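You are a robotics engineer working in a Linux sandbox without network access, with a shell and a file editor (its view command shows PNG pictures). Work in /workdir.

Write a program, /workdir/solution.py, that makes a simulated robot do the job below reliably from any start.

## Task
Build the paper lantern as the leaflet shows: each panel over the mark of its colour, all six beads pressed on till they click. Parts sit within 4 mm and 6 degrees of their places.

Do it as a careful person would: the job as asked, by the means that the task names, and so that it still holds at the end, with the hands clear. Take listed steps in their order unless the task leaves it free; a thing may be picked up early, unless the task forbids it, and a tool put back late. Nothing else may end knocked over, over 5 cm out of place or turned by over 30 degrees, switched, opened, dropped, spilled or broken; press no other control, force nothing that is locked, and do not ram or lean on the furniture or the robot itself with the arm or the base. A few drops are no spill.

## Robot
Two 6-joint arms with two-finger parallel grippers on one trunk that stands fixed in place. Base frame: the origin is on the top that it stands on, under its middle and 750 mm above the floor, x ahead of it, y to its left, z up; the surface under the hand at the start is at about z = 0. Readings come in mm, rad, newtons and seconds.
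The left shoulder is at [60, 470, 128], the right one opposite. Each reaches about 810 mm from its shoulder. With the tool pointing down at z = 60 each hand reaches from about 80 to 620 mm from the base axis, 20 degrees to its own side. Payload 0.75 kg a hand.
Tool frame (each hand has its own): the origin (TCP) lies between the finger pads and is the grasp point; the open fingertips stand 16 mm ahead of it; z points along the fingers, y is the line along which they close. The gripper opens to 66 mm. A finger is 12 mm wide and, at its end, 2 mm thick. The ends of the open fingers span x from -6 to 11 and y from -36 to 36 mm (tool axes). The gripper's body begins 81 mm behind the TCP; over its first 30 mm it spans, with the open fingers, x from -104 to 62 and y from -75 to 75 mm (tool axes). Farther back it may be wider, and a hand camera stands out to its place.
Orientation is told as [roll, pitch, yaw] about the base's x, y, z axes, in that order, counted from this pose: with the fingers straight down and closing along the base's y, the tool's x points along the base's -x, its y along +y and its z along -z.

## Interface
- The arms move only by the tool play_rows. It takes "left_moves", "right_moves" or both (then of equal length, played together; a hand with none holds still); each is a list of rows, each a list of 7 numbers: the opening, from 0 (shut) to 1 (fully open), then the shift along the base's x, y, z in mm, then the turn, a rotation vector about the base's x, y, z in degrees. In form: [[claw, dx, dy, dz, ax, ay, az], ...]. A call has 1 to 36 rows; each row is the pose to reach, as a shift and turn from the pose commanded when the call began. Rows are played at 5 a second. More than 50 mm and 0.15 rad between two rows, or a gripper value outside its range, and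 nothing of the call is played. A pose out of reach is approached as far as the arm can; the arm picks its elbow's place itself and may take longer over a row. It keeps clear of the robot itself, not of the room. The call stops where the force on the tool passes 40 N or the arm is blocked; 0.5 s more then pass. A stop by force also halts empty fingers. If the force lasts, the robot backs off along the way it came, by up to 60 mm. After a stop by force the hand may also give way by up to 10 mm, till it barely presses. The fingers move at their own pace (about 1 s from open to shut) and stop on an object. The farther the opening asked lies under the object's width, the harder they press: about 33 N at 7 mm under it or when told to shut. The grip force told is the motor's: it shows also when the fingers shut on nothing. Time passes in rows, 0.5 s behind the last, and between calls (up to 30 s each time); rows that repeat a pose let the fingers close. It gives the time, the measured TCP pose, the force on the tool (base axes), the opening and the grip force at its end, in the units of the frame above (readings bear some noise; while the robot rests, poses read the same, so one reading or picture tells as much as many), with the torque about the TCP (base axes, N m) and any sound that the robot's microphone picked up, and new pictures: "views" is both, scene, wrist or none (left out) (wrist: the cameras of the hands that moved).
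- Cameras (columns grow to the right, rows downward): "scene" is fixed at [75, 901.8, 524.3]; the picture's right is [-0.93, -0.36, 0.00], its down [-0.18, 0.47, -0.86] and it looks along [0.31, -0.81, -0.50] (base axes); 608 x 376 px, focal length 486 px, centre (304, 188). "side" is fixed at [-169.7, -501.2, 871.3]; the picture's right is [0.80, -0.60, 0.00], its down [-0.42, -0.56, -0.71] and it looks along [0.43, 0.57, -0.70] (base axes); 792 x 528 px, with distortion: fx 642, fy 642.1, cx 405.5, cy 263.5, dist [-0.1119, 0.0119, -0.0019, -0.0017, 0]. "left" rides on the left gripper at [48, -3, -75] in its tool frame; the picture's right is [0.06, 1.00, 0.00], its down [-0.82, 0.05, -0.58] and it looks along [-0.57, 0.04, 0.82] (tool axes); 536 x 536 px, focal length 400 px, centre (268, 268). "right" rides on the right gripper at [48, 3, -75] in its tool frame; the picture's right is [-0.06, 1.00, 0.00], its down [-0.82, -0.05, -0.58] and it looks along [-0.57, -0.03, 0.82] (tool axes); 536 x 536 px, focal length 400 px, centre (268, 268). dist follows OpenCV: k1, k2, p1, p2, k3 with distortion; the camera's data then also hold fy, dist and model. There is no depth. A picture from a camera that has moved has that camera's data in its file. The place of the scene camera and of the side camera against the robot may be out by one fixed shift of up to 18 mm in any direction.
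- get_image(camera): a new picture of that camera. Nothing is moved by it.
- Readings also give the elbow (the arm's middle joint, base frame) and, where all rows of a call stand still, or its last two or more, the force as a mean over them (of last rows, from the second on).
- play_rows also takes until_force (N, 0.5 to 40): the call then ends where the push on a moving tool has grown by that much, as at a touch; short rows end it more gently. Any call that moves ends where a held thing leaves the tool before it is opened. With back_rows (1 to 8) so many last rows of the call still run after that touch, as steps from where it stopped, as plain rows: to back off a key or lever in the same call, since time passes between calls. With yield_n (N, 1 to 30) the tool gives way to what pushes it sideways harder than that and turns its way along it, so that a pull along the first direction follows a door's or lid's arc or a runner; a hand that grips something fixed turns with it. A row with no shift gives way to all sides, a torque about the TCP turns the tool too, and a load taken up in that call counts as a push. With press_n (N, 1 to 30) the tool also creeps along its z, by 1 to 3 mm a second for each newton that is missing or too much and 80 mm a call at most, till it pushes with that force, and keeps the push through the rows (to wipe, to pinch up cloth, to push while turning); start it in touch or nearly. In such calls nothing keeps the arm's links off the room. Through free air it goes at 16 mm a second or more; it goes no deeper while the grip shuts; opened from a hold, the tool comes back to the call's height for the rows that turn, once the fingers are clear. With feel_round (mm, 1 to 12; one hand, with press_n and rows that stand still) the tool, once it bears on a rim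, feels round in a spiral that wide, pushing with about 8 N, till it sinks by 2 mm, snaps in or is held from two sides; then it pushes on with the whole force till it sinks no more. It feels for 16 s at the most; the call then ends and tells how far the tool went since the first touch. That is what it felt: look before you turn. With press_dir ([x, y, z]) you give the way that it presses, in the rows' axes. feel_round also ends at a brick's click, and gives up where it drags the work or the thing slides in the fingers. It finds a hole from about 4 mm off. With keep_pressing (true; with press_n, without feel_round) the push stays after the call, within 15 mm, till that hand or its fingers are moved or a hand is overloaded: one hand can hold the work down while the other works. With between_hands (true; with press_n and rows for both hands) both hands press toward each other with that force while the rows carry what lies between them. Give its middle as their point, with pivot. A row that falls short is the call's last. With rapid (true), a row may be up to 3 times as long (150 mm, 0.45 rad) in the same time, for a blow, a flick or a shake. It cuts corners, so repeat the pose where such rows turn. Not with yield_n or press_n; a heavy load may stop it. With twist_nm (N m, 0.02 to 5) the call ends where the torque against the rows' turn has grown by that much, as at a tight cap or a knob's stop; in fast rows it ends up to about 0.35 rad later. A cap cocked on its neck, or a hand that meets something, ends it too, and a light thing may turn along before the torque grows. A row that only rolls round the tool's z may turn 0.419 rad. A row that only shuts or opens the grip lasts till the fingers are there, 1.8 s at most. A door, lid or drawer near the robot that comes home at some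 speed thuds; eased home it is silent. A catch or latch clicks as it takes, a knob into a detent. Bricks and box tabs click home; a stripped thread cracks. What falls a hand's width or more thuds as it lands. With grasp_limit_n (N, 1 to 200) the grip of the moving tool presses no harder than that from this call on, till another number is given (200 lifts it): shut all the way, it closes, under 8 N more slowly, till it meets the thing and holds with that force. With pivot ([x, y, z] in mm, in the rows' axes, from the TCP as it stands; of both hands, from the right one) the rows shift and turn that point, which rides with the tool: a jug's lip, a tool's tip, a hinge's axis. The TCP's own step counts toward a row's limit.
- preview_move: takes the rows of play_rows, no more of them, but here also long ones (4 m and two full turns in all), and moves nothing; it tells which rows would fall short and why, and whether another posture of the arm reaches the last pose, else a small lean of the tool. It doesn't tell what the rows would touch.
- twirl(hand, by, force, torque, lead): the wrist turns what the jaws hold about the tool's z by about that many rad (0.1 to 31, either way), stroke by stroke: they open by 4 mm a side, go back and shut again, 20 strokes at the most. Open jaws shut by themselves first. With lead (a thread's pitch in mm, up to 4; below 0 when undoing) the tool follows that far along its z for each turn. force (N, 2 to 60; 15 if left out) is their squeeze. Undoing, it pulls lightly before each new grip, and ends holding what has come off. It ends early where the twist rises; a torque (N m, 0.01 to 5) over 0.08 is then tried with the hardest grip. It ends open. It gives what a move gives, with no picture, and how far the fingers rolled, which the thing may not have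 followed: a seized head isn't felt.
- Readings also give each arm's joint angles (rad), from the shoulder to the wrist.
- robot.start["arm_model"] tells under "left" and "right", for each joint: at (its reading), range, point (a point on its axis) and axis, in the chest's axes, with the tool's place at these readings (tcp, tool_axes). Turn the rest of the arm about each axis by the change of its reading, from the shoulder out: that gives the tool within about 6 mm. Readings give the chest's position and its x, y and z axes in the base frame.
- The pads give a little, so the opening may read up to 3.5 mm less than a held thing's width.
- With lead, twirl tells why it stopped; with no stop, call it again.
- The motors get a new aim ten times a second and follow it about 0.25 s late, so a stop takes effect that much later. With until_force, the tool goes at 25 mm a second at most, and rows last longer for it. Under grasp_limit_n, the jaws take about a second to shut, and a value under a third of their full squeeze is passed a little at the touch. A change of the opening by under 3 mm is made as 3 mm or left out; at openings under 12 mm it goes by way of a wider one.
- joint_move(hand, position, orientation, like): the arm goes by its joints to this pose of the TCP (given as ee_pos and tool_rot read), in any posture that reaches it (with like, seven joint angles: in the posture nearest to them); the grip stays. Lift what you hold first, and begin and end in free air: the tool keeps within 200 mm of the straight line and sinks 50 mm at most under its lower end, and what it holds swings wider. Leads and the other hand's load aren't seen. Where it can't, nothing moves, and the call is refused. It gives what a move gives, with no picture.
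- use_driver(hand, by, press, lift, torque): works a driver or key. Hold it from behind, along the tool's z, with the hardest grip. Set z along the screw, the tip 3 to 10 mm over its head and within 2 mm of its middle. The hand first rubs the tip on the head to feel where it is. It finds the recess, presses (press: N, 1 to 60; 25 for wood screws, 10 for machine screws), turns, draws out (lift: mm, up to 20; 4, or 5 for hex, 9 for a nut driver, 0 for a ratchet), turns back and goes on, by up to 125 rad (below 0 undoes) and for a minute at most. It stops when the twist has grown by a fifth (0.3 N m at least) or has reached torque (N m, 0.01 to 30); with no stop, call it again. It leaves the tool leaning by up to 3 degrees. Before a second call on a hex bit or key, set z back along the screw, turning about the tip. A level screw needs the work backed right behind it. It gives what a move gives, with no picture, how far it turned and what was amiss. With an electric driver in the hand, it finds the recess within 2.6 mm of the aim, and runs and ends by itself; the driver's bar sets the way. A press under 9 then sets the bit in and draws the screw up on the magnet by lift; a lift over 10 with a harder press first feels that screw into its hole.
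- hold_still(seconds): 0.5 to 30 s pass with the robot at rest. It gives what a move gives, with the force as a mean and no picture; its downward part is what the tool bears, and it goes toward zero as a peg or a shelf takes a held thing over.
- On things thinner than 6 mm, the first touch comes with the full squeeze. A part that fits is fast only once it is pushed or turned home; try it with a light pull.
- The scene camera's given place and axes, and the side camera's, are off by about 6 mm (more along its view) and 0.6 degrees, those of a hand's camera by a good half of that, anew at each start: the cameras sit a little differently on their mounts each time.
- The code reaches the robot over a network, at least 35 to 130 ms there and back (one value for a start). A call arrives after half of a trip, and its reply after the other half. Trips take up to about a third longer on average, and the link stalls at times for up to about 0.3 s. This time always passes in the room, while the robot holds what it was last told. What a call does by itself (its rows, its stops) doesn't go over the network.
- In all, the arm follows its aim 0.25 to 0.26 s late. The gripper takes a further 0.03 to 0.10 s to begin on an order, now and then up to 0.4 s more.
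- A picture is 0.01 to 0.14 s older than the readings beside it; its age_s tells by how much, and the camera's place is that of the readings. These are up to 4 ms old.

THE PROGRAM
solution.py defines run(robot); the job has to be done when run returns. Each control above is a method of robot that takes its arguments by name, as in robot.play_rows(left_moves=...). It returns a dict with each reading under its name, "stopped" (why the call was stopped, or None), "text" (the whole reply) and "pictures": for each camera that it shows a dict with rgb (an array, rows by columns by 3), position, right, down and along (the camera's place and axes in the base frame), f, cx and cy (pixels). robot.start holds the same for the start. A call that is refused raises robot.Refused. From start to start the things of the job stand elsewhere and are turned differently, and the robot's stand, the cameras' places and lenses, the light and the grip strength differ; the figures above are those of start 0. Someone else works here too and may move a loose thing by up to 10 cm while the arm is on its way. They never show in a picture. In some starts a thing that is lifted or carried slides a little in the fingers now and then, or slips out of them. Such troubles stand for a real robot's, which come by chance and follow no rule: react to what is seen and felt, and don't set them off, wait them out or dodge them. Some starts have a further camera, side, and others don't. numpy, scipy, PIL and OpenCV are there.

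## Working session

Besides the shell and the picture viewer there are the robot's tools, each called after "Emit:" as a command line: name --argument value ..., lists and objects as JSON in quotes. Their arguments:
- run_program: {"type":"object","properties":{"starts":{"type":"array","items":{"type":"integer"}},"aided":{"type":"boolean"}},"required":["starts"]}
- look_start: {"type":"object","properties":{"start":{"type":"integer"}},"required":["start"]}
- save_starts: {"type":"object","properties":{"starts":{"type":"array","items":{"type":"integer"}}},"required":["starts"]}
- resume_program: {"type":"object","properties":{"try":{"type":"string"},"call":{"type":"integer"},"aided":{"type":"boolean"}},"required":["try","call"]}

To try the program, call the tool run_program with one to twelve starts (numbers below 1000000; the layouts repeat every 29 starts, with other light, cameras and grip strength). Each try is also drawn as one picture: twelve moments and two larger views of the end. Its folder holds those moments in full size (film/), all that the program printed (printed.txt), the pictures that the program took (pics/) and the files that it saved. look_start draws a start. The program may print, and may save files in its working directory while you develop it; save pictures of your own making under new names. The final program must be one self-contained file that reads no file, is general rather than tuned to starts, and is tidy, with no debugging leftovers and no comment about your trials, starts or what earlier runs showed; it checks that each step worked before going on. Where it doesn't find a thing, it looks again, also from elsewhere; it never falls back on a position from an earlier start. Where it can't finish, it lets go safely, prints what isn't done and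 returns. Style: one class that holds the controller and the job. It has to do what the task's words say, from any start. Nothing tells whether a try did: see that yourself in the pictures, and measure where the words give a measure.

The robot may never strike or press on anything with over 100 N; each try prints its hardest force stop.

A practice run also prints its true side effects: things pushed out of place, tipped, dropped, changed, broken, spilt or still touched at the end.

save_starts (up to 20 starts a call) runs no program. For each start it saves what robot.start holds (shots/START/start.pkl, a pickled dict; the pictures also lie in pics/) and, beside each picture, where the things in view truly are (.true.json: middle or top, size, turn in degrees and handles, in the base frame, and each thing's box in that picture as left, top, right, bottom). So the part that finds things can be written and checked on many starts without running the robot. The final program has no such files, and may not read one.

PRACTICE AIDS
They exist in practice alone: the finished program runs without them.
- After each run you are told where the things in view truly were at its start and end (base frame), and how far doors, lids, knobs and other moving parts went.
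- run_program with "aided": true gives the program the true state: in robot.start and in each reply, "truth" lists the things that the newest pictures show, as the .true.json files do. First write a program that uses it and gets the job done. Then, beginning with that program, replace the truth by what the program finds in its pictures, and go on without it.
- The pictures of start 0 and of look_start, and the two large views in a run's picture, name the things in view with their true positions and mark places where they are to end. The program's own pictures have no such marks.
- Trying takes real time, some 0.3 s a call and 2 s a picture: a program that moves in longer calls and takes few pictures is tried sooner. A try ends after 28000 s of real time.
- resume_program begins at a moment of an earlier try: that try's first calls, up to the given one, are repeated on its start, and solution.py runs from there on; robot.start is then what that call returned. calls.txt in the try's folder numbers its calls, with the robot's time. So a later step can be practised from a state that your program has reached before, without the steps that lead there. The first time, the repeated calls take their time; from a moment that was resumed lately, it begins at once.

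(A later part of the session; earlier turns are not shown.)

```bash
cd /workdir && ls && cmp solution.py final_v1.py && echo "solution = final_v1" && wc -l lantern.py src/*.py
```

```text
__pycache__
aimerr.py
build.py
cal1.py
cal2.py
cal3.py
dev.py
devrun.py
e1.py
e30.py
e31.py
e32.py
e33.py
e34.py
e35.py
e36.py
e37.py
e38.py
e39.py
e40.py
e41.py
e42.py
e43.py
e44.py
e45.py
e46.py
e47.py
e48.py
e49.py
e50.py
e51.py
e52.py
e53.py
e54.py
e55.py
e56.py
e57.py
e58.py
e59.py
e60.py
e61.py
ed.py
fake.py
final_v1.py
ident.pkl
ident0.pkl
lantern.py
lg.sh
o1.txt
o17.txt
o2.txt
o20.txt
o3.txt
o4.txt
pics
runs
shots
solution.py
src
src_v1
src_v12
src_v13
src_v2
src_v3
src_v4
src_v5
src_v6
src_v7
start0
t1.py
t10.py
t11.py
t2.py
t20.py
t21.py
t22.py
t23.py
t24.py
t25.py
t26.py
t27.py
t28.py
t29.py
t3.py
t30.py
t31.py
t32.py
t33.py
t34.py
t35.py
t36.py
t37.py
t38.py
t39.py
t4.py
t40.py
t41.py
t42.py
t43.py
t44.py
t45.py
t46.py
t47.py
t48.py
t49.py
t5.py
t50.py
t51.py
t52.py
t53.py
t54.py
t55.py
t56.py
t57.py
t58.py
t59.py
t6.py
t60.py
t61.py
t62.py
t63.py
t64.py
t65.py
t66.py
t67.py
t7.py
t70.py
t71.py
t72.py
t73.py
t74.py
t75.py
t76.py
t8.py
t80.py
t81.py
t82.py
t83.py
t84.py
t85.py
t86.py
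t87.py
t88.py
t89.py
t9.py
tr.py
unused.py
v
wrapper.py
solution = final_v1
  2140 lantern.py
   262 src/a_head.py
   475 src/b_vision.py
   555 src/c_control.py
   209 src/d_find.py
   311 src/e_hand.py
   324 src/f_job.py
     4 src/z_tail.py
  4280 total
```

```bash
cd /workdir && cat src/a_head.py src/c_control.py
```

```text
"""Builds the paper lantern: posts, candle, roof, beads, then the red, yellow and green panels."""
import functools
import itertools
import re
from types import SimpleNamespace as Record

import cv2
import numpy as np
from scipy.sparse.csgraph import dijkstra
from scipy.spatial import ConvexHull
from scipy.spatial.distance import cdist
from scipy.spatial.transform import Rotation

JOINTS = [0, 1, 3, 4, 5, 6]
UP = np.array([0.0, 0.0, 1.0])
OPENING = 66.0
BAND = np.array([4.0, 10.0, 8.0, 3.5, 3.5, 4.0]) / 1000    # half the dead band of each joint, rad
SAG = np.array([6.0, 20.0, 28.0, 8.0, 16.0, 8.0]) / 1000    # the most that each joint hangs off its command, rad
REACH = np.array([400.0, 450.0, 400.0, 200.0, 250.0, 120.0])    # about how far each joint swings the hand, mm / rad
STIFFNESS = np.array([43.0, 265.0, 227.0, 10.4, 37.0, 10.4]) * 1000    # of each joint, N mm / rad
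FINGERTIP = np.array([2.4, 0.0, 16.0])    # the middle of the shut fingers' end, in the tool frame
FINGER = np.array([(7.5, -0.5, 17), (7.5, 3.5, 17), (-7, -0.5, 17), (19, 22, -30), (17, 70, -45),
                   (-15, 70, -55), (-33, 4, -55)])    # what hides the hand camera's view
AREAS = {"left": (250, 900), "middle": (20, 250), "right": (-900, 20)}    # strips of the table, by y

# The kit, in mm. A part's frame has its origin under its middle; a hexagon has a corner on x.
BASE_TOP = 32.0
POST_CIRCLE = 82.0
SLOT_APOTHEM = 71.0
ROOF_THICK = 8.0
BOARD_TOP = 8.0
HOLE_FLOOR = 8.0
POST_SHOULDER = 143.5

# For each kind: its width in the grip, the fingers' gap around it, how far the hand may be off as it grips, the height
# of its middle, the height over its seat at which the seat takes it, and that up to which the way down is narrow.
KINDS = {"post": Record(width=12.0, spread=34.0, play=8.0, middle=82.0, engage=24.0, above=44.0),
         "candle": Record(width=37.8, spread=54.0, play=6.0, middle=24.0, engage=8.0, above=90.0),
         "roof": Record(width=26.0, spread=48.0, play=9.0, middle=8.0, engage=20.5, above=45.0),
         "bead": Record(width=17.8, spread=27.0, play=5.0, middle=9.0, engage=12.5, above=40.0),
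         "panel": Record(width=12.0, spread=26.0, play=6.0, middle=76.0, engage=138.0, above=0.0)}
TAB_ENDS = Record(width=56.0, spread=OPENING, play=8.0)    # more ways to pinch a panel
SIDES = Record(width=61.0, spread=OPENING, play=8.0)
EDGE = Record(width=5.0, spread=26.0, play=8.0)
POOR = -20.0    # the fitness under which a grasp is a last resort
ALL_ROUND = np.radians(np.arange(0, 360, 15))

# Colour weights that are higher inside a feature than around it.
TINT = {"red": (1.0, -0.6, -0.4), "yellow": (0.3, 0.7, -0.8), "green": (-0.6, 1.0, -0.2),
        "gold": (0.55, 0.1, -1.0), "dark": (-0.4, -0.3, -0.3), "any": (0.0, 0.0, 0.0)}
# The hue, how far it may be off, and the saturations from which the colour is possible and sure.
HUES = {"bead": (40, 20, 0.55, 0.8), "red": (2, 13, 0.42, 0.56), "yellow": (55, 17, 0.31, 0.41),
        "green": (130, 40, 0.2, 0.34)}


# ---------------------------------------------------------------- geometry

def pose(rot=None, pos=(0, 0, 0)):
    out = np.eye(4)
    out[:3, 3] = pos
    if rot is not None:
        out[:3, :3] = rot
    return out


def rotation(vector):
    return cv2.Rodrigues(np.asarray(vector, float))[0]


def rotvec(rot):
    return Rotation.from_matrix(rot[:3, :3]).as_rotvec()


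def yawed(angle, pos=(0, 0, 0)):
    return pose(rotation(UP * angle), pos)


def yaw_of(frame):
    return np.arctan2(frame[1, 0], frame[0, 0])


def inverse(frame):
    return pose(frame[:3, :3].T, -frame[:3, :3].T @ frame[:3, 3])


def apply(frame, points):
    return np.asarray(points, float) @ frame[:3, :3].T + frame[:3, 3]


def shifted(frame, shift):
    return pose(frame[:3, :3], frame[:3, 3] + shift)


def raised(frame, height):
    return shifted(frame, UP * height)


def backed(frame, distance):
    """The tool's pose drawn back along its fingers."""
    return shifted(frame, -distance * frame[:3, 2])


def approach(tool):
    """The poses by way of which the hand comes to this one and lifts what it grips there, the last first."""
    frames = [backed(tool, back) for back in (0, 20, 50)]
    return [raised(tool, 35), *frames, raised(frames[-1], 50)]


def nudged(frame, step):
    """The frame turned about its own origin by step[:3] and shifted by step[3:]."""
    return pose(rotation(step[:3]) @ frame[:3, :3], frame[:3, 3] + step[3:])


def gap(start, end):
    """The step that nudges start into end."""
    return np.r_[rotvec(end[:3, :3] @ start[:3, :3].T), end[:3, 3] - start[:3, 3]]


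def apart(first, second):
    return np.linalg.norm(first[:3, 3] - second[:3, 3])


def unit(vectors):
    return vectors / np.maximum(np.linalg.norm(vectors, axis=-1, keepdims=True), 1e-9)


def wrap(angle, period=2 * np.pi):
    return (angle + period / 2) % period - period / 2


def level(angle):
    return np.array([np.cos(angle), np.sin(angle), 0.0])


def tool_pose(pos, heading, lean=0.0, roll=0.0):
    """Fingers down, then leaning out along the heading; at roll 0 the camera is behind them."""
    rot = rotation(UP * heading) @ rotation([0, -lean, 0]) @ np.diag([-1.0, 1.0, -1.0])
    return pose(rot @ rotation(UP * roll), pos)


def pointing(axis, pos):
    """The frame at pos with its z along the axis and its y level."""
    return yawed(np.arctan2(axis[1], axis[0]), pos) @ pose(rotation((0, np.arccos(np.clip(axis[2], -1, 1)), 0)))


def all_round(frame, step=15):
    """The frame turned to all sides, in steps of so many degrees, about the z axis that it is given in."""
    return [yawed(turn) @ frame for turn in np.radians(np.arange(0, 360, step))]


def round_grasp(height, lean, depth, off=FINGERTIP[0]):
    """The hand on a round part, leaning so many degrees. Its fingertips reach so deep beyond that height on
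    the part's axis, which lies so far off the tool's axis."""
    return tool_pose(height * UP, 0, np.radians(lean)) @ pose(None, (-off, 0, depth - FINGERTIP[2]))


def tilt_of(frame):
    return np.degrees(np.arccos(np.clip(frame[2, 2], -1, 1)))


def lever(point, origin):
    """Maps a (turn, shift) step about origin to the same step about point."""
    out = np.eye(6)
    out[3:, :3] = np.cross(np.eye(3), point - origin).T
    return out


# ---------------------------------------------------------------- shapes
# A shape is a list of convex pieces, each a cloud of points in the part's frame.

def turned(*profile):
    """A solid of revolution with these (radius, height) corners."""
    spokes = np.array([level(a) for a in np.arange(48) * np.pi / 24])
    return np.vstack([radius * spokes + height * UP for radius, height in profile])


def block(half_x, half_y, low, high):
    return np.array(list(itertools.product((-half_x, half_x), (-half_y, half_y), (low, high))), float)


def hexagon(apothem, low, high):
    return np.array([apothem / np.cos(np.pi / 6) * level(k * np.pi / 3) + z * UP
                     for k in range(6) for z in (low, high)])


SHAPES = {
    "base": [hexagon(85, 0, BASE_TOP), turned((24.2, BASE_TOP), (24.2, 40))],
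    "post": [turned((4.2, 0), (6, 2), (6, 143.5)), turned((3, 143.5), (3, 160), (1.2, 164))],
    "cup": [turned((11, 0), (11, 20))],
    "candle": [turned((18, 0), (19, 0.9), (19.1, 48.1), (18.2, 49.6)),
               turned((2.1, 46), (4, 52.4), (3.8, 57.8), (0.7, 68))],
    "roof": [hexagon(84.8, 0, ROOF_THICK), turned((13, 20), (13, 39), (8, 44))],
    "bead": [turned((7.5, 0), (8.6, 2.4), (8.9, 6), (8.9, 9), (8.7, 12.2), (7.5, 15.2), (5.5, 17.2), (3, 18.5),
                    (0.5, 19))],
    "panel": [block(2.5, 30.5, 0, 138), block(6, 28, 138, 152)],
    "rack": [block(9, 36, 0, 25)],
    "board": [block(155, 110, 0, BOARD_TOP)],
    "foot": [block(92, 42, 0, 12), block(42, 92, 0, 12), turned((94, 0), (94, 12)), turned((68, 12), (68, 90)),
             turned((55, 90), (55, 190))],
    "pole": [turned((50, -200), (50, 400))]}
LOOSE = (1.0, 1.0, 1.0, 99, 99, 99)    # slacks for a fit: any pose, or a level one at its height
LEVEL = (1e-4, 1e-4, 0.2, 20, 20, 1)


def distance(shape, frame, points):
    """How far each point is from the round or boxed bounds of the shape's pieces."""
    local, nearest = apply(inverse(frame), points), np.inf
    for piece in shape:
        low, high = piece.min(0), piece.max(0)
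        outside = np.maximum(local - high, low - local)
        if len(piece) > 8:
            outside[..., 0] = np.linalg.norm(local[..., :2], axis=-1) - high[0]
            outside = outside[..., ::2]
        nearest = np.minimum(nearest, np.linalg.norm(np.maximum(outside, 0), axis=-1)
                             + np.minimum(outside.max(-1), 0))
    return nearest


@functools.lru_cache
def hand_balls(opening):
    """Balls (x, y, z, radius) in the tool frame that fill the hand."""
    balls = [(52, 0, -80, 15), (30, 0, -82, 12), (-40, 0, -122, 20), (-64, 0, -117, 26), (-83, 0, -110, 26)]
    balls += [(0, 0, z, 31) for z in range(-110, -215, -25)]
    balls += [(x, y, -80, 13) for x in (-6, 6) for y in np.linspace(-64, 64, 9)]
    for z, thick in ((14.5, 3), (10, 5), (4, 7.5), (-4, 11), (-15, 16), (-28, 21), (-43, 26), (-58, 22)):
        radius = thick / 2
        balls += [(x, side * (opening / 2 + radius), z, radius) for side in (-1, 1)
                  for x in np.linspace(0.41 * z - 9.2 + radius, 11.8 - 0.24 * z - radius, 3)]
    return np.array(balls, float)


def placed_balls(balls, frame):
    return np.c_[apply(frame, balls[:, :3]), balls[:, 3]]


def skin(shape):
    """Small balls all over a shape."""
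    points = np.vstack([np.linspace(first, second, int(np.linalg.norm(second - first) / 12) + 2)
                        for piece in shape
                        for first, second in itertools.combinations(piece[::6 if len(piece) > 12 else 1], 2)])
    cells = np.unique(np.floor(points / 13), axis=0, return_index=True)[1]
    return np.c_[points[cells], np.full(len(cells), 1.0)]


SKINS = {kind: skin(SHAPES[kind]) for kind in ("post", "candle", "roof", "bead", "panel")}
PLANES = {kind: [np.unique(ConvexHull(piece[::4 if len(piece) > 12 else 1]).equations.round(3), axis=0)
                 for piece in shape] for kind, shape in SHAPES.items()}
BOUNDS = {kind: (UP * shape[-1][:, 2].max() / 2,
                 np.linalg.norm(np.vstack(shape) - UP * shape[-1][:, 2].max() / 2, axis=1).max() + 1)
          for kind, shape in SHAPES.items()}


def covered(kind, frame, eye, points):
    """Which points a part hides from an eye."""
    eye, points = apply(inverse(frame), eye), apply(inverse(frame), points)
    rays = points - eye - 2.5 * unit(points - eye)
    hidden = np.zeros(len(points), bool)
    for planes in PLANES[kind]:
        rate = rays @ planes[:, :3].T + 1e-9
        cross = (0.6 - planes[:, 3] - planes[:, :3] @ eye) / rate
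        hidden |= np.where(rate < 0, cross, 0).max(1) < np.where(rate > 0, cross, 1).min(1).clip(max=1)
    return hidden


class LanternBuilder:
    """The controller and the job. A RuntimeError says that the step under way has failed."""

    def __init__(self, robot):
        self.robot, self.reply = robot, robot.start
        self.troubles = (RuntimeError, ValueError, cv2.error, robot.Refused)
        chest = np.array(robot.start["chest position"], float)
        self.arms = []
        for name in ("left", "right"):
            model = robot.start["arm_model"][name]
            zero = np.array(model["at"])[JOINTS]
            self.arms.append(Record(
                name=name, zero=zero, q=zero, limits=np.array(model["range"])[JOINTS],
                axes=unit(np.array(model["axis"])[JOINTS]), points=np.array(model["point"])[JOINTS] + chest,
                home=pose(Rotation.from_matrix(np.transpose(model["tool_axes"])).as_matrix(),
                          model["tcp"] + chest),
                # What calibration finds: joint offsets and the stand's and the camera's true places.
                offsets=np.zeros(6), stand=np.eye(4), mount=np.eye(4), lens=None,
                # The command differs from the posture by a sag and by a lead within the dead band.
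                command=zero, sag=np.zeros(6), lead=np.zeros(6),
                claw=1.0, opening=OPENING, held=None, hold=None, pinch=None))
        self.left, self.right = self.arms
        self.clicks = 0
        self.read(robot.start)
        self.parts = [self.new_part("foot", pose(None, self.shoulder(arm) * (1, 1, 0))) for arm in self.arms]
        self.add_part("pole", pose(None, 200 * UP))
        self.base, self.roof, self.board, self.colours = None, None, None, None
        self.marks, self.sightings, self.calibrated = [], [], False
        self.failures, self.doubted, self.decoys, self.fell = 0, False, [], np.zeros(3)
        self.random = np.random.default_rng(0)
        self.floors = dict.fromkeys(AREAS, 175.0)

    @staticmethod
    def new_part(kind, frame, colour=None):
        """A part; origin is where it was taken from and, once it is built in, seat is its pose on the base."""
        return Record(kind=kind, shape=SHAPES[kind], pinch=KINDS.get(kind), colour=colour,
                      frame=frame, origin=frame, seat=None, mark=None, faint=False)

    def add_part(self, kind, frame, colour=None):
        self.parts.append(self.new_part(kind, frame, colour))
        return self.parts[-1]

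    def other(self, arm):
        return self.right if arm is self.left else self.left

    def loose(self, kind):
        return [part for part in self.parts if part.kind == kind and part.seat is None]

    def seated(self, kind):
        return [part for part in self.parts if part.kind == kind and part.seat is not None]

    def forget(self, parts):
        self.parts = [part for part in self.parts if not any(part is other for other in parts)]

    def lose(self, part):
        """Notes that a part has to be found again, beginning where it was last."""
        self.fell, part.seat = part.frame[:3, 3], None
        if part is not self.roof:
            self.forget([part])

    # ------------------------------------------------------------ kinematics

    @staticmethod
    def chain(arm, q):
        """The tool's pose as the motors tell it, its Jacobian and the joints' places."""
        rot, shift = np.eye(3), np.zeros(3)
        axes, points = np.zeros((6, 3)), np.zeros((6, 3))
        for k, (axis, point, angle) in enumerate(zip(arm.axes, arm.points, q - arm.zero)):
            axes[k], points[k] = rot @ axis, rot @ point + shift
            rot = rot @ rotation(axis * angle)
            shift = points[k] - rot @ point
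        frame = pose(rot, shift) @ arm.home
        return frame, np.vstack([axes.T, np.cross(axes, frame[:3, 3] - points).T]), points

    def solve(self, arm, target, q):
        """The joint angles near q that read as this pose, or None."""
        for _ in range(25):
            frame, jacobian, _ = self.chain(arm, q)
            error = gap(frame, target) * (200, 200, 200, 1, 1, 1)
            if np.abs(error).max() < 0.01:
< truncated lines 345-548 >
...commands[played:]
            if self.reply["stopped"]:
                arm.command, arm.lead = arm.q + arm.sag, np.zeros(6)
            self.check_grip(arm)
            if self.reply["stopped"] or (short and float(short[2]) > 1):
                return False
        return True

    def check_grip(self, arm):
        """Notes it if the hand has lost what it held."""
        if arm.held and (arm.opening < 0.4 * arm.pinch.width or "left the tool" in str(self.reply["stopped"])):
            part, arm.held = arm.held, None
            if part is not self.other(arm).held:
                self.lose(part)
                part.frame = yawed(yaw_of(part.frame), (*self.fell[:2], BOARD_TOP))
            raise RuntimeError(f"the {part.kind} has slipped out of the fingers")

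    def follow(self, arm, path, touching=False):
        """Takes the arm through these postures, leading each joint by its dead band."""
        before, commands = arm.q, []
        for q in path:
            arm.lead = np.clip(arm.lead + 6 * (q - before), -BAND, BAND)
            commands.append(q + arm.sag + arm.lead)
            before = q
        commands = self.swing(arm, arm.command, commands[0], 42.0) + commands[1:] + commands[-1:]
        done = self.send(arm, commands)
        if not touching:
            self.take_up_slack(arm)
        return done

    @staticmethod
    def take_up_slack(arm):
        """Learns the sag in free air. More than a joint can sag means that the command was not as reckoned."""
        arm.lead = np.clip(arm.command - arm.q - arm.sag, -BAND, BAND)
        arm.sag = np.clip(arm.command - arm.q - arm.lead, -SAG, SAG)
        arm.command = arm.q + arm.sag + arm.lead

    def travel(self, arm, path):
        if path is None:
            raise RuntimeError("no clear way")
        self.follow(arm, path)
        if self.reply["stopped"] or apart(self.tool(arm), self.tool(arm, path[-1])) > 25:
            raise RuntimeError(f"stopped on the way ({self.reply['stopped']})")

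    def go(self, arm, target):
        self.travel(arm, self.route(arm, target))

    def slide(self, arm, target, step=12.0, touching=False):
        """Moves straight to the target."""
        path = self.line(arm, target, step=step)
        if path is None:
            raise RuntimeError("out of reach")
        return self.follow(arm, path, touching)

    def settle(self, arm, target, way, point=(0, 0, 0), within=0.6):
        """Comes to the target along the way, again and again till the tool's point is on that line."""
        goal = self.posture(arm, target, arm.q, spare=0.0)
        back = self.posture(arm, shifted(target, -12 * way), arm.q, spare=0.0)
        if goal is None or back is None:
            raise RuntimeError("out of reach")
        back = back - goal
        back = np.where(back < 0, -1, 1) * np.maximum(np.abs(back), 2.5 * BAND)
        command = goal + arm.sag - np.sign(back) * BAND
        for attempt in range(7):
            self.send(arm, self.swing(arm, arm.command, command + back)
                      + [command + back * share for share in (1, 0.5, 0, 0)])
            if self.reply["stopped"]:
                raise RuntimeError("the hand has met something")
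            error = apply(self.tool(arm), point) - apply(target, point)
            turn = np.linalg.norm(gap(self.tool(arm), target)[:3])
            miss = max(np.linalg.norm(np.cross(error, way)), abs(error @ way) / 3, 50 * turn)
            if miss < within * (1 + 0.12 * attempt):
                break
            command = command + (0.6 if attempt else 0.9) * np.clip(goal - arm.q, -0.03, 0.03)
        arm.lead = -np.sign(back) * BAND
        arm.sag = arm.command - arm.q - arm.lead
        return miss

    def grip(self, arm, width):
        """Sets the fingers to this width and gives the opening that they came to."""
        arm.claw = float(np.clip(width / OPENING, 0, 1))
        self.send(arm, [arm.command] * 3)
        return arm.opening

    # ------------------------------------------------------------ looking

    def look(self, arm):
        picture = self.listen(self.robot.get_image(camera=arm.name))["pictures"][arm.name]
        axes = np.c_[picture["right"], picture["down"], picture["along"]]
        frame = pose(Rotation.from_matrix(axes).as_matrix(), picture["position"])
        if arm.lens is None:
            arm.lens = inverse(self.chain(arm, arm.q)[0]) @ frame
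        q = self.solve(arm, frame @ inverse(arm.lens), arm.q)
        if q is not None:
            arm.q = q
        view = {"arm": arm, "q": arm.q, "cam": self.camera(arm), "f": picture["f"],
                "middle": np.array([picture["cx"], picture["cy"]]) - 0.5,
                "soft": cv2.GaussianBlur(np.asarray(picture["rgb"], np.float32), (0, 0), 0.7)}
        view["free"] = np.zeros(view["soft"].shape[:2], np.uint8)
        view["free"][3:-3, 3:-3] = 1
        for side in (1, -1):
            finger = apply(self.tool(arm), (FINGER + (0, arm.opening / 2, 0)) * (1, side, 1))
            cv2.fillConvexPoly(view["free"], cv2.convexHull(project(view, finger).astype(np.int32)), 0)
        return view

    @staticmethod
    def viewpoint(arm, target, distance, heading, slant, roll=0.0, rise=0.12):
        """The tool's pose from which the camera sees the target slant rad off the vertical."""
        ray = unit(arm.lens[:3, 2] - rise * arm.lens[:3, 1])
        frame = tool_pose((0, 0, 0), heading, slant - np.arccos(ray[2]))
        frame[:3, :3] = rotation(frame[:3, :3] @ ray * roll) @ frame[:3, :3]
        return shifted(frame, target - apply(frame, arm.lens[:3, 3] + ray * distance))

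    def look_at(self, arm, target, distance, turn, slant, roll=0.0, rise=0.12):
        """A view of the target from about there (degrees; turn counts from the arm's bearing), or None."""
        target = np.asarray(target, float)
        heading = self.bearing(arm, target)
        for further, share, flatter in itertools.product((1, 1.25, 1.6, 0.8), (1, 0.5, 0), (0, 15, -15, 30, 45, -40)):
            path = self.route(arm, self.viewpoint(arm, target, distance * further,
                                                  heading + np.radians(turn * share),
                                                  np.radians(slant + flatter), np.radians(roll), rise), 16.0, 3)
            if path is not None:
                self.travel(arm, path + path[-1:])
                return self.look(arm)
        return None

    def hidden(self, view, points, but=None):
        """Which points the known parts hide in this view."""
        eye, hidden = view["cam"][:3, 3], np.zeros(len(points), bool)
        rays = unit(points - eye)
        for part in self.parts:
            centre, reach = BOUNDS[part.kind]
            near = np.linalg.norm(np.cross(apply(part.frame, centre) - eye, rays), axis=1) < reach
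            if part is not but and near.any():
                hidden[near] |= covered(part.kind, part.frame, eye, points[near])
        return hidden

    def see(self, arm, target, *looks):
        """Those of the views that can be had."""
        return [view for view in (self.look_at(arm, target, *look) for look in looks) if view]

    def fit(self, part, views, frame=None, reaches=(7, 4, 2), slack=(0.02, 0.02, 0.02, 9, 9, 3), model=None,
            about=None):
        """Fits a part's pose to views, leaving out what other parts hide."""
        return fit_pose(views, self.model_of(part) if model is None else model,
                        part.frame if frame is None else frame, reaches, slack,
                        functools.partial(self.hidden, but=part), about)

    def locate(self, part, views, slack, about=None):
        """The best of the fits begun at the part's pose and beside it.

        That is level, or shifted in the x-z plane of about and turned about its y."""
        steps = [pose(None, (4, 0, 0)), pose(None, (0, 4, 0))]
        if about is not None:
            steps = [steps[0], pose(None, 4 * UP), pose(rotation((0, 0.045, 0))), pose(rotation((0, 0.09, 0)))]
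            steps = [about @ step @ inverse(about) for step in steps]
        fits = [self.fit(part, views, step @ part.frame, (14, 8, 4, 2), slack, about=about)
                for step in (np.eye(4), *steps, *map(inverse, steps))]
        return max(fits, key=lambda fit: fit.good * (1 - apart(fit.frame, part.frame) / 100))

    @staticmethod
    def is_shown(part, views, fit):
        """Whether a fit has found the part: by its edges and, for a bead or the candle, by its colour."""
        if part.kind not in ("bead", "candle"):
            return fit.share > 0.35
        kind = KINDS[part.kind]
        disc = apply(fit.frame, kind.middle * UP) + [kind.width / 4 * level(turn) for turn in ALL_ROUND]
        colour = np.mean([sample(likeness(view, part.kind), project(view, disc)[None]) for view in views])
        return fit.share + min(colour, 0.45) > 0.68

    def model_of(self, part):
        if part.kind == "panel":
            return functools.partial(panel_model, part.colour)
        if part.kind == "base":
            return functools.partial(frame_model, self.colours, [post.seat for post in self.seated("post")])
        return MODELS[part.kind]

    # ------------------------------------------------------------ calibration

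    def calibrate(self):
        """Fits joint offsets, stands, camera mounts and the landmarks' poses to all sightings."""
        spread = np.r_[np.radians([0.4, 0.5, 0.5, 3, 3, 0.3]), np.radians([0.3, 0.3, 0.1]), 1, 1, 2,
                       np.radians([0.4, 0.4, 0.4]), 4, 4, 4]
        prior = 1 / np.concatenate([spread, spread] + [mark.slack for mark in self.marks]) ** 2
        for _ in range(4):
            state = [np.r_[arm.offsets, gap(np.eye(4), arm.stand), gap(np.eye(4), arm.mount)]
                     for arm in self.arms]
            normal, pull = np.diag(prior), -prior * np.r_[state[0], state[1], np.zeros(len(prior) - 36)]
            for arm, q, mark, seen, covariance in self.sightings:
                camera = self.camera(arm, q)
                measured = camera @ seen
                spin = np.kron(np.eye(2), camera[:3, :3])
                tool, jacobian, _ = self.chain(arm, q + arm.offsets)
                rows = np.zeros((6, len(prior)))
                first, place = 0 if arm is self.left else 18, measured[:3, 3]
                rows[:, first:first + 18] = np.hstack([lever(place, tool[:3, 3]) @ jacobian,
                                                       lever(place, np.zeros(3)),
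                                                       lever(place, camera[:3, 3]) @ spin])
                rows[:, 36 + 6 * mark:42 + 6 * mark] = -np.eye(6)
                error = gap(measured, self.marks[mark].frame)
                weight = np.linalg.inv(spin @ covariance @ spin.T + np.diag([1e-6] * 3 + [0.12] * 3))
                weight /= 1 + error @ weight @ error / 40
                normal += rows.T @ weight @ rows
                pull += rows.T @ weight @ error
            step = np.linalg.solve(normal, pull)
            for arm, change in zip(self.arms, step[:36].reshape(2, 18)):
                arm.offsets = arm.offsets + change[:6]
                arm.stand = nudged(arm.stand, change[6:12])
                arm.mount = nudged(arm.mount, change[12:])
            for mark, change in zip(self.marks, step[36:].reshape(-1, 6)):
                mark.frame = nudged(mark.frame, change)

    def add_sighting(self, view, part, fit):
        """Calibrates with one more view of a part; a part that has moved is a new landmark."""
        known = sum(sighting[0] is view["arm"] for sighting in self.sightings)
        moved = np.linalg.norm(gap(part.frame, fit.frame) * (80, 80, 80, 1, 1, 1))
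        if part.mark is None or moved > (45 if known < 2 else 15 if known < 5 else 8):
            part.mark = len(self.marks)
            if part is self.base:
                self.marks.append(Record(frame=yawed(yaw_of(fit.frame), fit.frame[:3, 3] * (1, 1, 0)),
                                         slack=(1e-5, 1e-5, 1, 99, 99, 1e-3)))
            else:
                self.marks.append(Record(frame=fit.frame, slack=(0.05, 0.05, 1, 99, 99, 20)))
        spin = np.kron(np.eye(2), view["cam"][:3, :3])
        covariance = spin.T @ np.linalg.inv(fit.information + 1e-6 * np.eye(6)) @ spin
        self.sightings.append((view["arm"], view["q"], part.mark, inverse(view["cam"]) @ fit.frame, covariance))
        self.calibrate()
        part.frame = self.marks[part.mark].frame
        self.move_lantern(self.base.frame)

    def move_lantern(self, frame):
        self.base.frame = frame
        for part in self.parts:
            if part.seat is not None:
                part.frame = frame @ part.seat

    def sight_base(self, view):
        """Whether this view shows the base; if so, it is added to the sightings."""
        guesses = [(self.base.frame, self.colours)] if self.base else []
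        for frame, colours in itertools.chain(guesses, find_base(view)):
            frame = self.fit(self.base, [view], frame, (10, 6, 4), LOOSE, base_marks(colours)).frame
            fit = self.fit(self.base, [view], frame, (3, 2), LOOSE, base_model(colours))
            if fit.share > 0.36 and fit.good > 100:
                if not self.base:
                    self.base, self.colours = self.add_part("base", fit.frame), colours
                fit.frame = min((fit.frame @ yawed(k * np.pi / 3) for k in range(6) if colours[k] == self.colours[0]),
                                key=lambda turn: abs(gap(turn, self.base.frame)[2]))
                self.add_sighting(view, self.base, fit)
                return True
        return False

    def sight_roof(self, view, middle):
        """Whether this view shows the roof; if so, it is added to the sightings, or the lantern is set under it."""
        slack, model = LEVEL if self.seated("roof") else LOOSE, MODELS["roof"]
        for guess in itertools.chain([self.roof.frame] if self.roof else [], find_roof(view, middle, (120, 160))):
            starts = (self.fit(self.roof, [view], guess, (10, 6, 4), slack, model[len(roof_circles()):]),
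                      self.fit(self.roof, [view], guess, (24, 16, 10, 6, 4), slack, model))
            fit = max((self.fit(self.roof, [view], start.frame, (3, 2), slack, model) for start in starts),
                      key=lambda fit: fit.good)
            if fit.share > 0.36 and fit.good > 100:
                self.roof = self.roof or self.add_part("roof", fit.frame)
                fit.frame = min((fit.frame @ yawed(k * np.pi / 3) for k in range(6)),
                                key=lambda turn: abs(gap(turn, self.roof.frame)[2]))
                if self.roof.seat is None:
                    self.add_sighting(view, self.roof, fit)
                else:
                    frame = fit.frame @ inverse(self.roof.seat)
                    self.move_lantern(yawed(yaw_of(frame), (*fit.frame[:2, 3], 0)))
                return True
        return False
```

```bash
cd /workdir && sed -n 75,295p src/c_control.py
```

```text
        return frame, np.vstack([axes.T, np.cross(axes, frame[:3, 3] - points).T]), points

    def solve(self, arm, target, q):
        """The joint angles near q that read as this pose, or None."""
        for _ in range(25):
            frame, jacobian, _ = self.chain(arm, q)
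            error = gap(frame, target) * (200, 200, 200, 1, 1, 1)
            if np.abs(error).max() < 0.01:
                return q
            jacobian[:3] *= 200
            step = np.linalg.solve(jacobian.T @ jacobian + 4 * np.eye(6), jacobian.T @ error)
            q = q + step * min(1.0, 0.5 / np.abs(step).max())
        return None

    def tool(self, arm, q=None):
        """Where the tool truly is."""
        return arm.stand @ self.chain(arm, (arm.q if q is None else q) + arm.offsets)[0]

    def camera(self, arm, q=None):
        return self.tool(arm, q) @ arm.lens @ arm.mount

    @staticmethod
    def shoulder(arm):
        return arm.points[1]

    def bearing(self, arm, pos):
        away = pos[:2] - self.shoulder(arm)[:2]
        return np.arctan2(away[1], away[0])

    def posture(self, arm, target, near=None, spare=1.0):
        """Joint angles that truly put the tool at the target, with some spare to all limits."""
        wrist = target[:3, 3] - 200 * target[:3, 2]
        if np.linalg.norm(wrist - self.shoulder(arm)) > 602 - 10 * spare:
            return None
        if near is None:
            near = np.array([self.bearing(arm, wrist) * arm.axes[0, 2], 0.0, 1.6, 0.0, 1.5, 0.0])
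            near[5] = rotvec(inverse(self.chain(arm, near)[0]) @ target)[2]
            near[5] *= np.sign(arm.axes[5] @ arm.home[:3, 2])
        q = self.solve(arm, inverse(arm.stand) @ target, near + arm.offsets)
        if q is None:
            return None
        q = q - arm.offsets
        q[5] = wrap(q[5])
        room = np.minimum(q - arm.limits[:, 0], arm.limits[:, 1] - q).min()
        return q if min(room, q[4] - 0.25, q[2] - 0.25) > 0.02 + 0.08 * spare else None

    def line(self, arm, target, start=None, step=12.0):
        """Postures along the straight way to the target, or None if it leaves the arm's reach."""
        q = arm.q if start is None else start
        first = self.tool(arm, q)
        way = gap(first, target)
        count = int(max(np.linalg.norm(way[3:]), np.linalg.norm(way[:3]) * 250) / step) + 1
        path = []
        for k in range(1, count + 1):
            before, q = q, self.posture(arm, nudged(first, way * k / count), q, spare=0.0)
            if q is None or np.abs(q - before).max() > 1.0:
                return None
            path.append(q)
        return path

    def swing(self, arm, start, end, step=34.0):
        """Postures along the straight way in joint space."""
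        frames = [self.chain(arm, q)[0] for q in np.linspace(start, end, 6)]
        speeds = np.array([gap(a, b) for a, b in zip(frames, frames[1:])]) * 5
        length = max(np.linalg.norm(speeds[:, 3:], axis=1).max(),
                     np.linalg.norm(speeds[:, :3], axis=1).max() * 320)
        return list(np.linspace(start, end, int(length / step) + 2)[1:])

    # ------------------------------------------------------------ keeping clear

    def balls(self, arm, q, opening=None, loaded=True):
        """Balls that fill the hand, what it holds and the forearm."""
        frame, _, joints = self.chain(arm, q + arm.offsets)
        balls = hand_balls(round(arm.opening if opening is None else opening))
        if loaded and arm.held:
            balls = np.vstack([balls, placed_balls(SKINS[arm.held.kind], arm.hold)])
        forearm = np.c_[np.linspace(joints[4], joints[2], 8), np.full(8, 30.0)]
        return placed_balls(np.vstack([placed_balls(balls, frame), forearm]), arm.stand)

    def room(self, arm, balls, ignore=()):
        """Each ball's distance from the table, the parts and the other arm."""
        points, free = balls[:, :3], balls[:, 2]
        low, high = points.min(0) - 220, points.max(0) + 220
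        for part in self.parts:
            near = (low < part.frame[:3, 3]).all() and (part.frame[:3, 3] < high).all()
            if near and not any(part is other for other in (*ignore, self.left.held, self.right.held)):
                free = np.minimum(free, distance(part.shape, part.frame, points))
        other = self.other(arm)
        theirs = self.balls(other, other.q, loaded=not any(other.held is part for part in ignore))
        theirs = theirs[((low + 120 < theirs[:, :3]) & (theirs[:, :3] < high - 120)).all(1)]
        if len(theirs):
            free = np.minimum(free, (cdist(points, theirs[:, :3]) - theirs[:, 3]).min(1))
        return free - balls[:, 3]

    @staticmethod
    def leeway(balls):
        """Each ball's distance from the leaflet's stand ahead and from the things to the right of the work."""
        x, y, z, radius = balls.T
        ahead = np.maximum(530 - x, 0.7 * (z - 140 - np.maximum(x - 530, 0)))
        return np.minimum(ahead, np.maximum(y + 300, z - 120)) - radius

    def headroom(self, balls):
        """Each ball's distance from the space in which unknown things may stand."""
        _, y, z, radius = balls.T
        free = np.min([np.maximum(np.maximum(low - y, y - high), z - self.floors[area])
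                       for area, (low, high) in AREAS.items()], 0)
        if self.base:
            free = np.maximum(free, 120 - np.linalg.norm(balls[:, :2] - self.base.frame[:2, 3], axis=1))
        return free - radius

    def clearances(self, arm, q):
        balls = self.balls(arm, q)
        return np.array([self.room(arm, balls).min(), self.leeway(balls).min(), self.headroom(balls).min()])

    def allowed(self, arm, path, opening, margin=2):
        """Whether the robot lets the arm take these postures; it is asked about those near its foot."""
        shoulder = self.shoulder(arm)
        balls = np.vstack([placed_balls(hand_balls(round(opening)), self.tool(arm, q)) for q in path])
        if (np.linalg.norm(balls[:, :2] - shoulder[:2], axis=1) - balls[:, 3] > 135)[balls[:, 2] < 260].all():
            return True
        run_up = self.swing(arm, arm.q, path[0], 120.0)[-12:-1]
        frames = [self.chain(arm, q + arm.sag)[0] for q in run_up + path[::-1][::len(path) // 25 + 1][::-1]]
        frames = [shifted(frame, -margin * level(self.bearing(arm, frame[:3, 3]))) for frame in frames]
        reply = self.listen(self.robot.preview_move(**self.rows(arm, frames, opening / OPENING)))
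        short = re.search(r"fall short: row (\d+, )*(\d+)", reply["text"])
        return int(short[2]) <= len(run_up) if short else "fall short" not in reply["text"]

    def vias(self, arm, frames, count):
        """Postures above and beside two poses, and so many more at random around them."""
        steps = [(UP * lift - pull * level(self.bearing(arm, frame[:3, 3])), frame)
                 for frame in frames for lift, pull in itertools.product((40, 100, 170, 240), (0, 80, -60))]
        steps += [(10 * UP + 50 * level(turn), frame) for frame in frames for turn in ALL_ROUND[::4]]
        for k in range(count):
            frame, turn = frames[k % 2], gap(frames[k % 2], frames[1 - k % 2]) * (1, 1, 1, 0, 0, 0)
            shift = self.random.uniform((-120, -120, 10), (120, 120, 280)) * self.random.uniform(0.2, 1)
            steps.append((shift, nudged(frame, turn * max(self.random.uniform(-1, 1), 0))))
        return [q for q in (self.posture(arm, shifted(frame, shift), spare=0.3) for shift, frame in steps)
                if q is not None]

    def route(self, arm, target, least=0.0, effort=4):
        """A clear way to the target, or None. The room that is asked for grows away from its ends."""
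        end, opening = self.posture(arm, target), max(arm.claw * OPENING, 20)
        if end is None or self.clearances(arm, end).min() < least or not self.allowed(arm, [end], opening):
            return None
        ends = [(self.tool(arm, q), self.clearances(arm, q) - 2) for q in (arm.q, end)]

        def is_clear(q):
            tool = self.tool(arm, q)
            need = np.min([room + np.array([slope, slope, 0.4]) * apart(tool, frame) for frame, room in ends], 0)
            return (self.clearances(arm, q) >= np.minimum(need, margin)).all()

        for count, margin, slope in ((None, 20, 0.25), (0, 20, 0.25), (60, 16, 0.15), (200, 10, 0.05))[:effort]:
            vias = [] if count is None else self.vias(arm, [frame for frame, _ in ends], count)
            path = self.shortest(arm, np.array([arm.q, end] + list(filter(is_clear, vias))), is_clear, opening)
            if path:
                return path
        return None

    def shortest(self, arm, nodes, is_clear, opening):
        """The shortest clear way from the first of these postures to the second by way of the others, or None."""
        costs, free, refusals = cdist(nodes * REACH, nodes * REACH) + 40, set(), 0
        for _ in range(300):
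            before = dijkstra(costs, indices=1, return_predecessors=True)[1]
            if before[0] < 0 or refusals > 5:
                break
            edges = [(0, before[0])]
            while edges[-1][1] != 1:
                edges.append((edges[-1][1], before[edges[-1][1]]))
            for edge in (edge for edge in edges if edge not in free):
                path = self.swing(arm, *nodes[list(edge)], 16.0)
                clear = all(map(is_clear, path[2:-1:4] + path[:-1:4] + path[1:-1:2]))
                if not (clear and self.allowed(arm, path, opening)):
                    costs[edge] = costs[edge[::-1]] = 0
                    refusals += clear
                    break
                free.add(edge)
            else:
                return [q for a, b in edges for q in self.swing(arm, nodes[a], nodes[b]) + [nodes[b]]][:-1]
        return None

    # ------------------------------------------------------------ motion

    def listen(self, reply):
        """Counts the beads that are fast: one snaps as it goes home and pops as it comes loose."""
        heard = "".join(line for line in reply["text"].splitlines() if line.startswith("heard"))
        self.clicks += heard.count("snap") - heard.count("pop")
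        return reply

    def read(self, reply):
        self.reply = reply
        self.listen(reply)
        for arm in self.arms:
            rot = Rotation.from_euler("xyz", reply[arm.name + "_tool_rot"]).as_matrix()
            frame = pose(rot @ np.diag([-1.0, 1.0, -1.0]), reply[arm.name + "_ee_pos"])
            angles = np.array(reply[arm.name + "_joint angles"])[JOINTS]
            q = self.solve(arm, frame, angles)
            arm.q, arm.opening = angles if q is None else q, reply[arm.name + "_opening"]
            if arm.held:
                arm.held.frame = self.tool(arm) @ arm.hold

    def rows(self, arm, frames, claw):
        steps = [gap(self.chain(arm, arm.command)[0], frame) for frame in frames]
        return {arm.name + "_moves": [[claw, *step[3:].tolist(), *np.degrees(step[:3]).tolist()] for step in steps]}

    def send(self, arm, commands):
        """Plays joint commands as rows; False if the robot stopped them or fell short of them."""
        while commands:
            frames = [self.chain(arm, q)[0] for q in commands[:36]]
            self.read(self.robot.play_rows(**self.rows(arm, frames, arm.claw)))
            short = re.search(r"row (\d+):.*short by ([\d.]+) mm", self.reply["text"])
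            played = int(short[1]) if short else len(frames)
            arm.command, commands = commands[played - 1], commands[played:]
            if self.reply["stopped"]:
                arm.command, arm.lead = arm.q + arm.sag, np.zeros(6)
            self.check_grip(arm)
            if self.reply["stopped"] or (short and float(short[2]) > 1):
                return False
        return True

    def check_grip(self, arm):
        """Notes it if the hand has lost what it held."""
```

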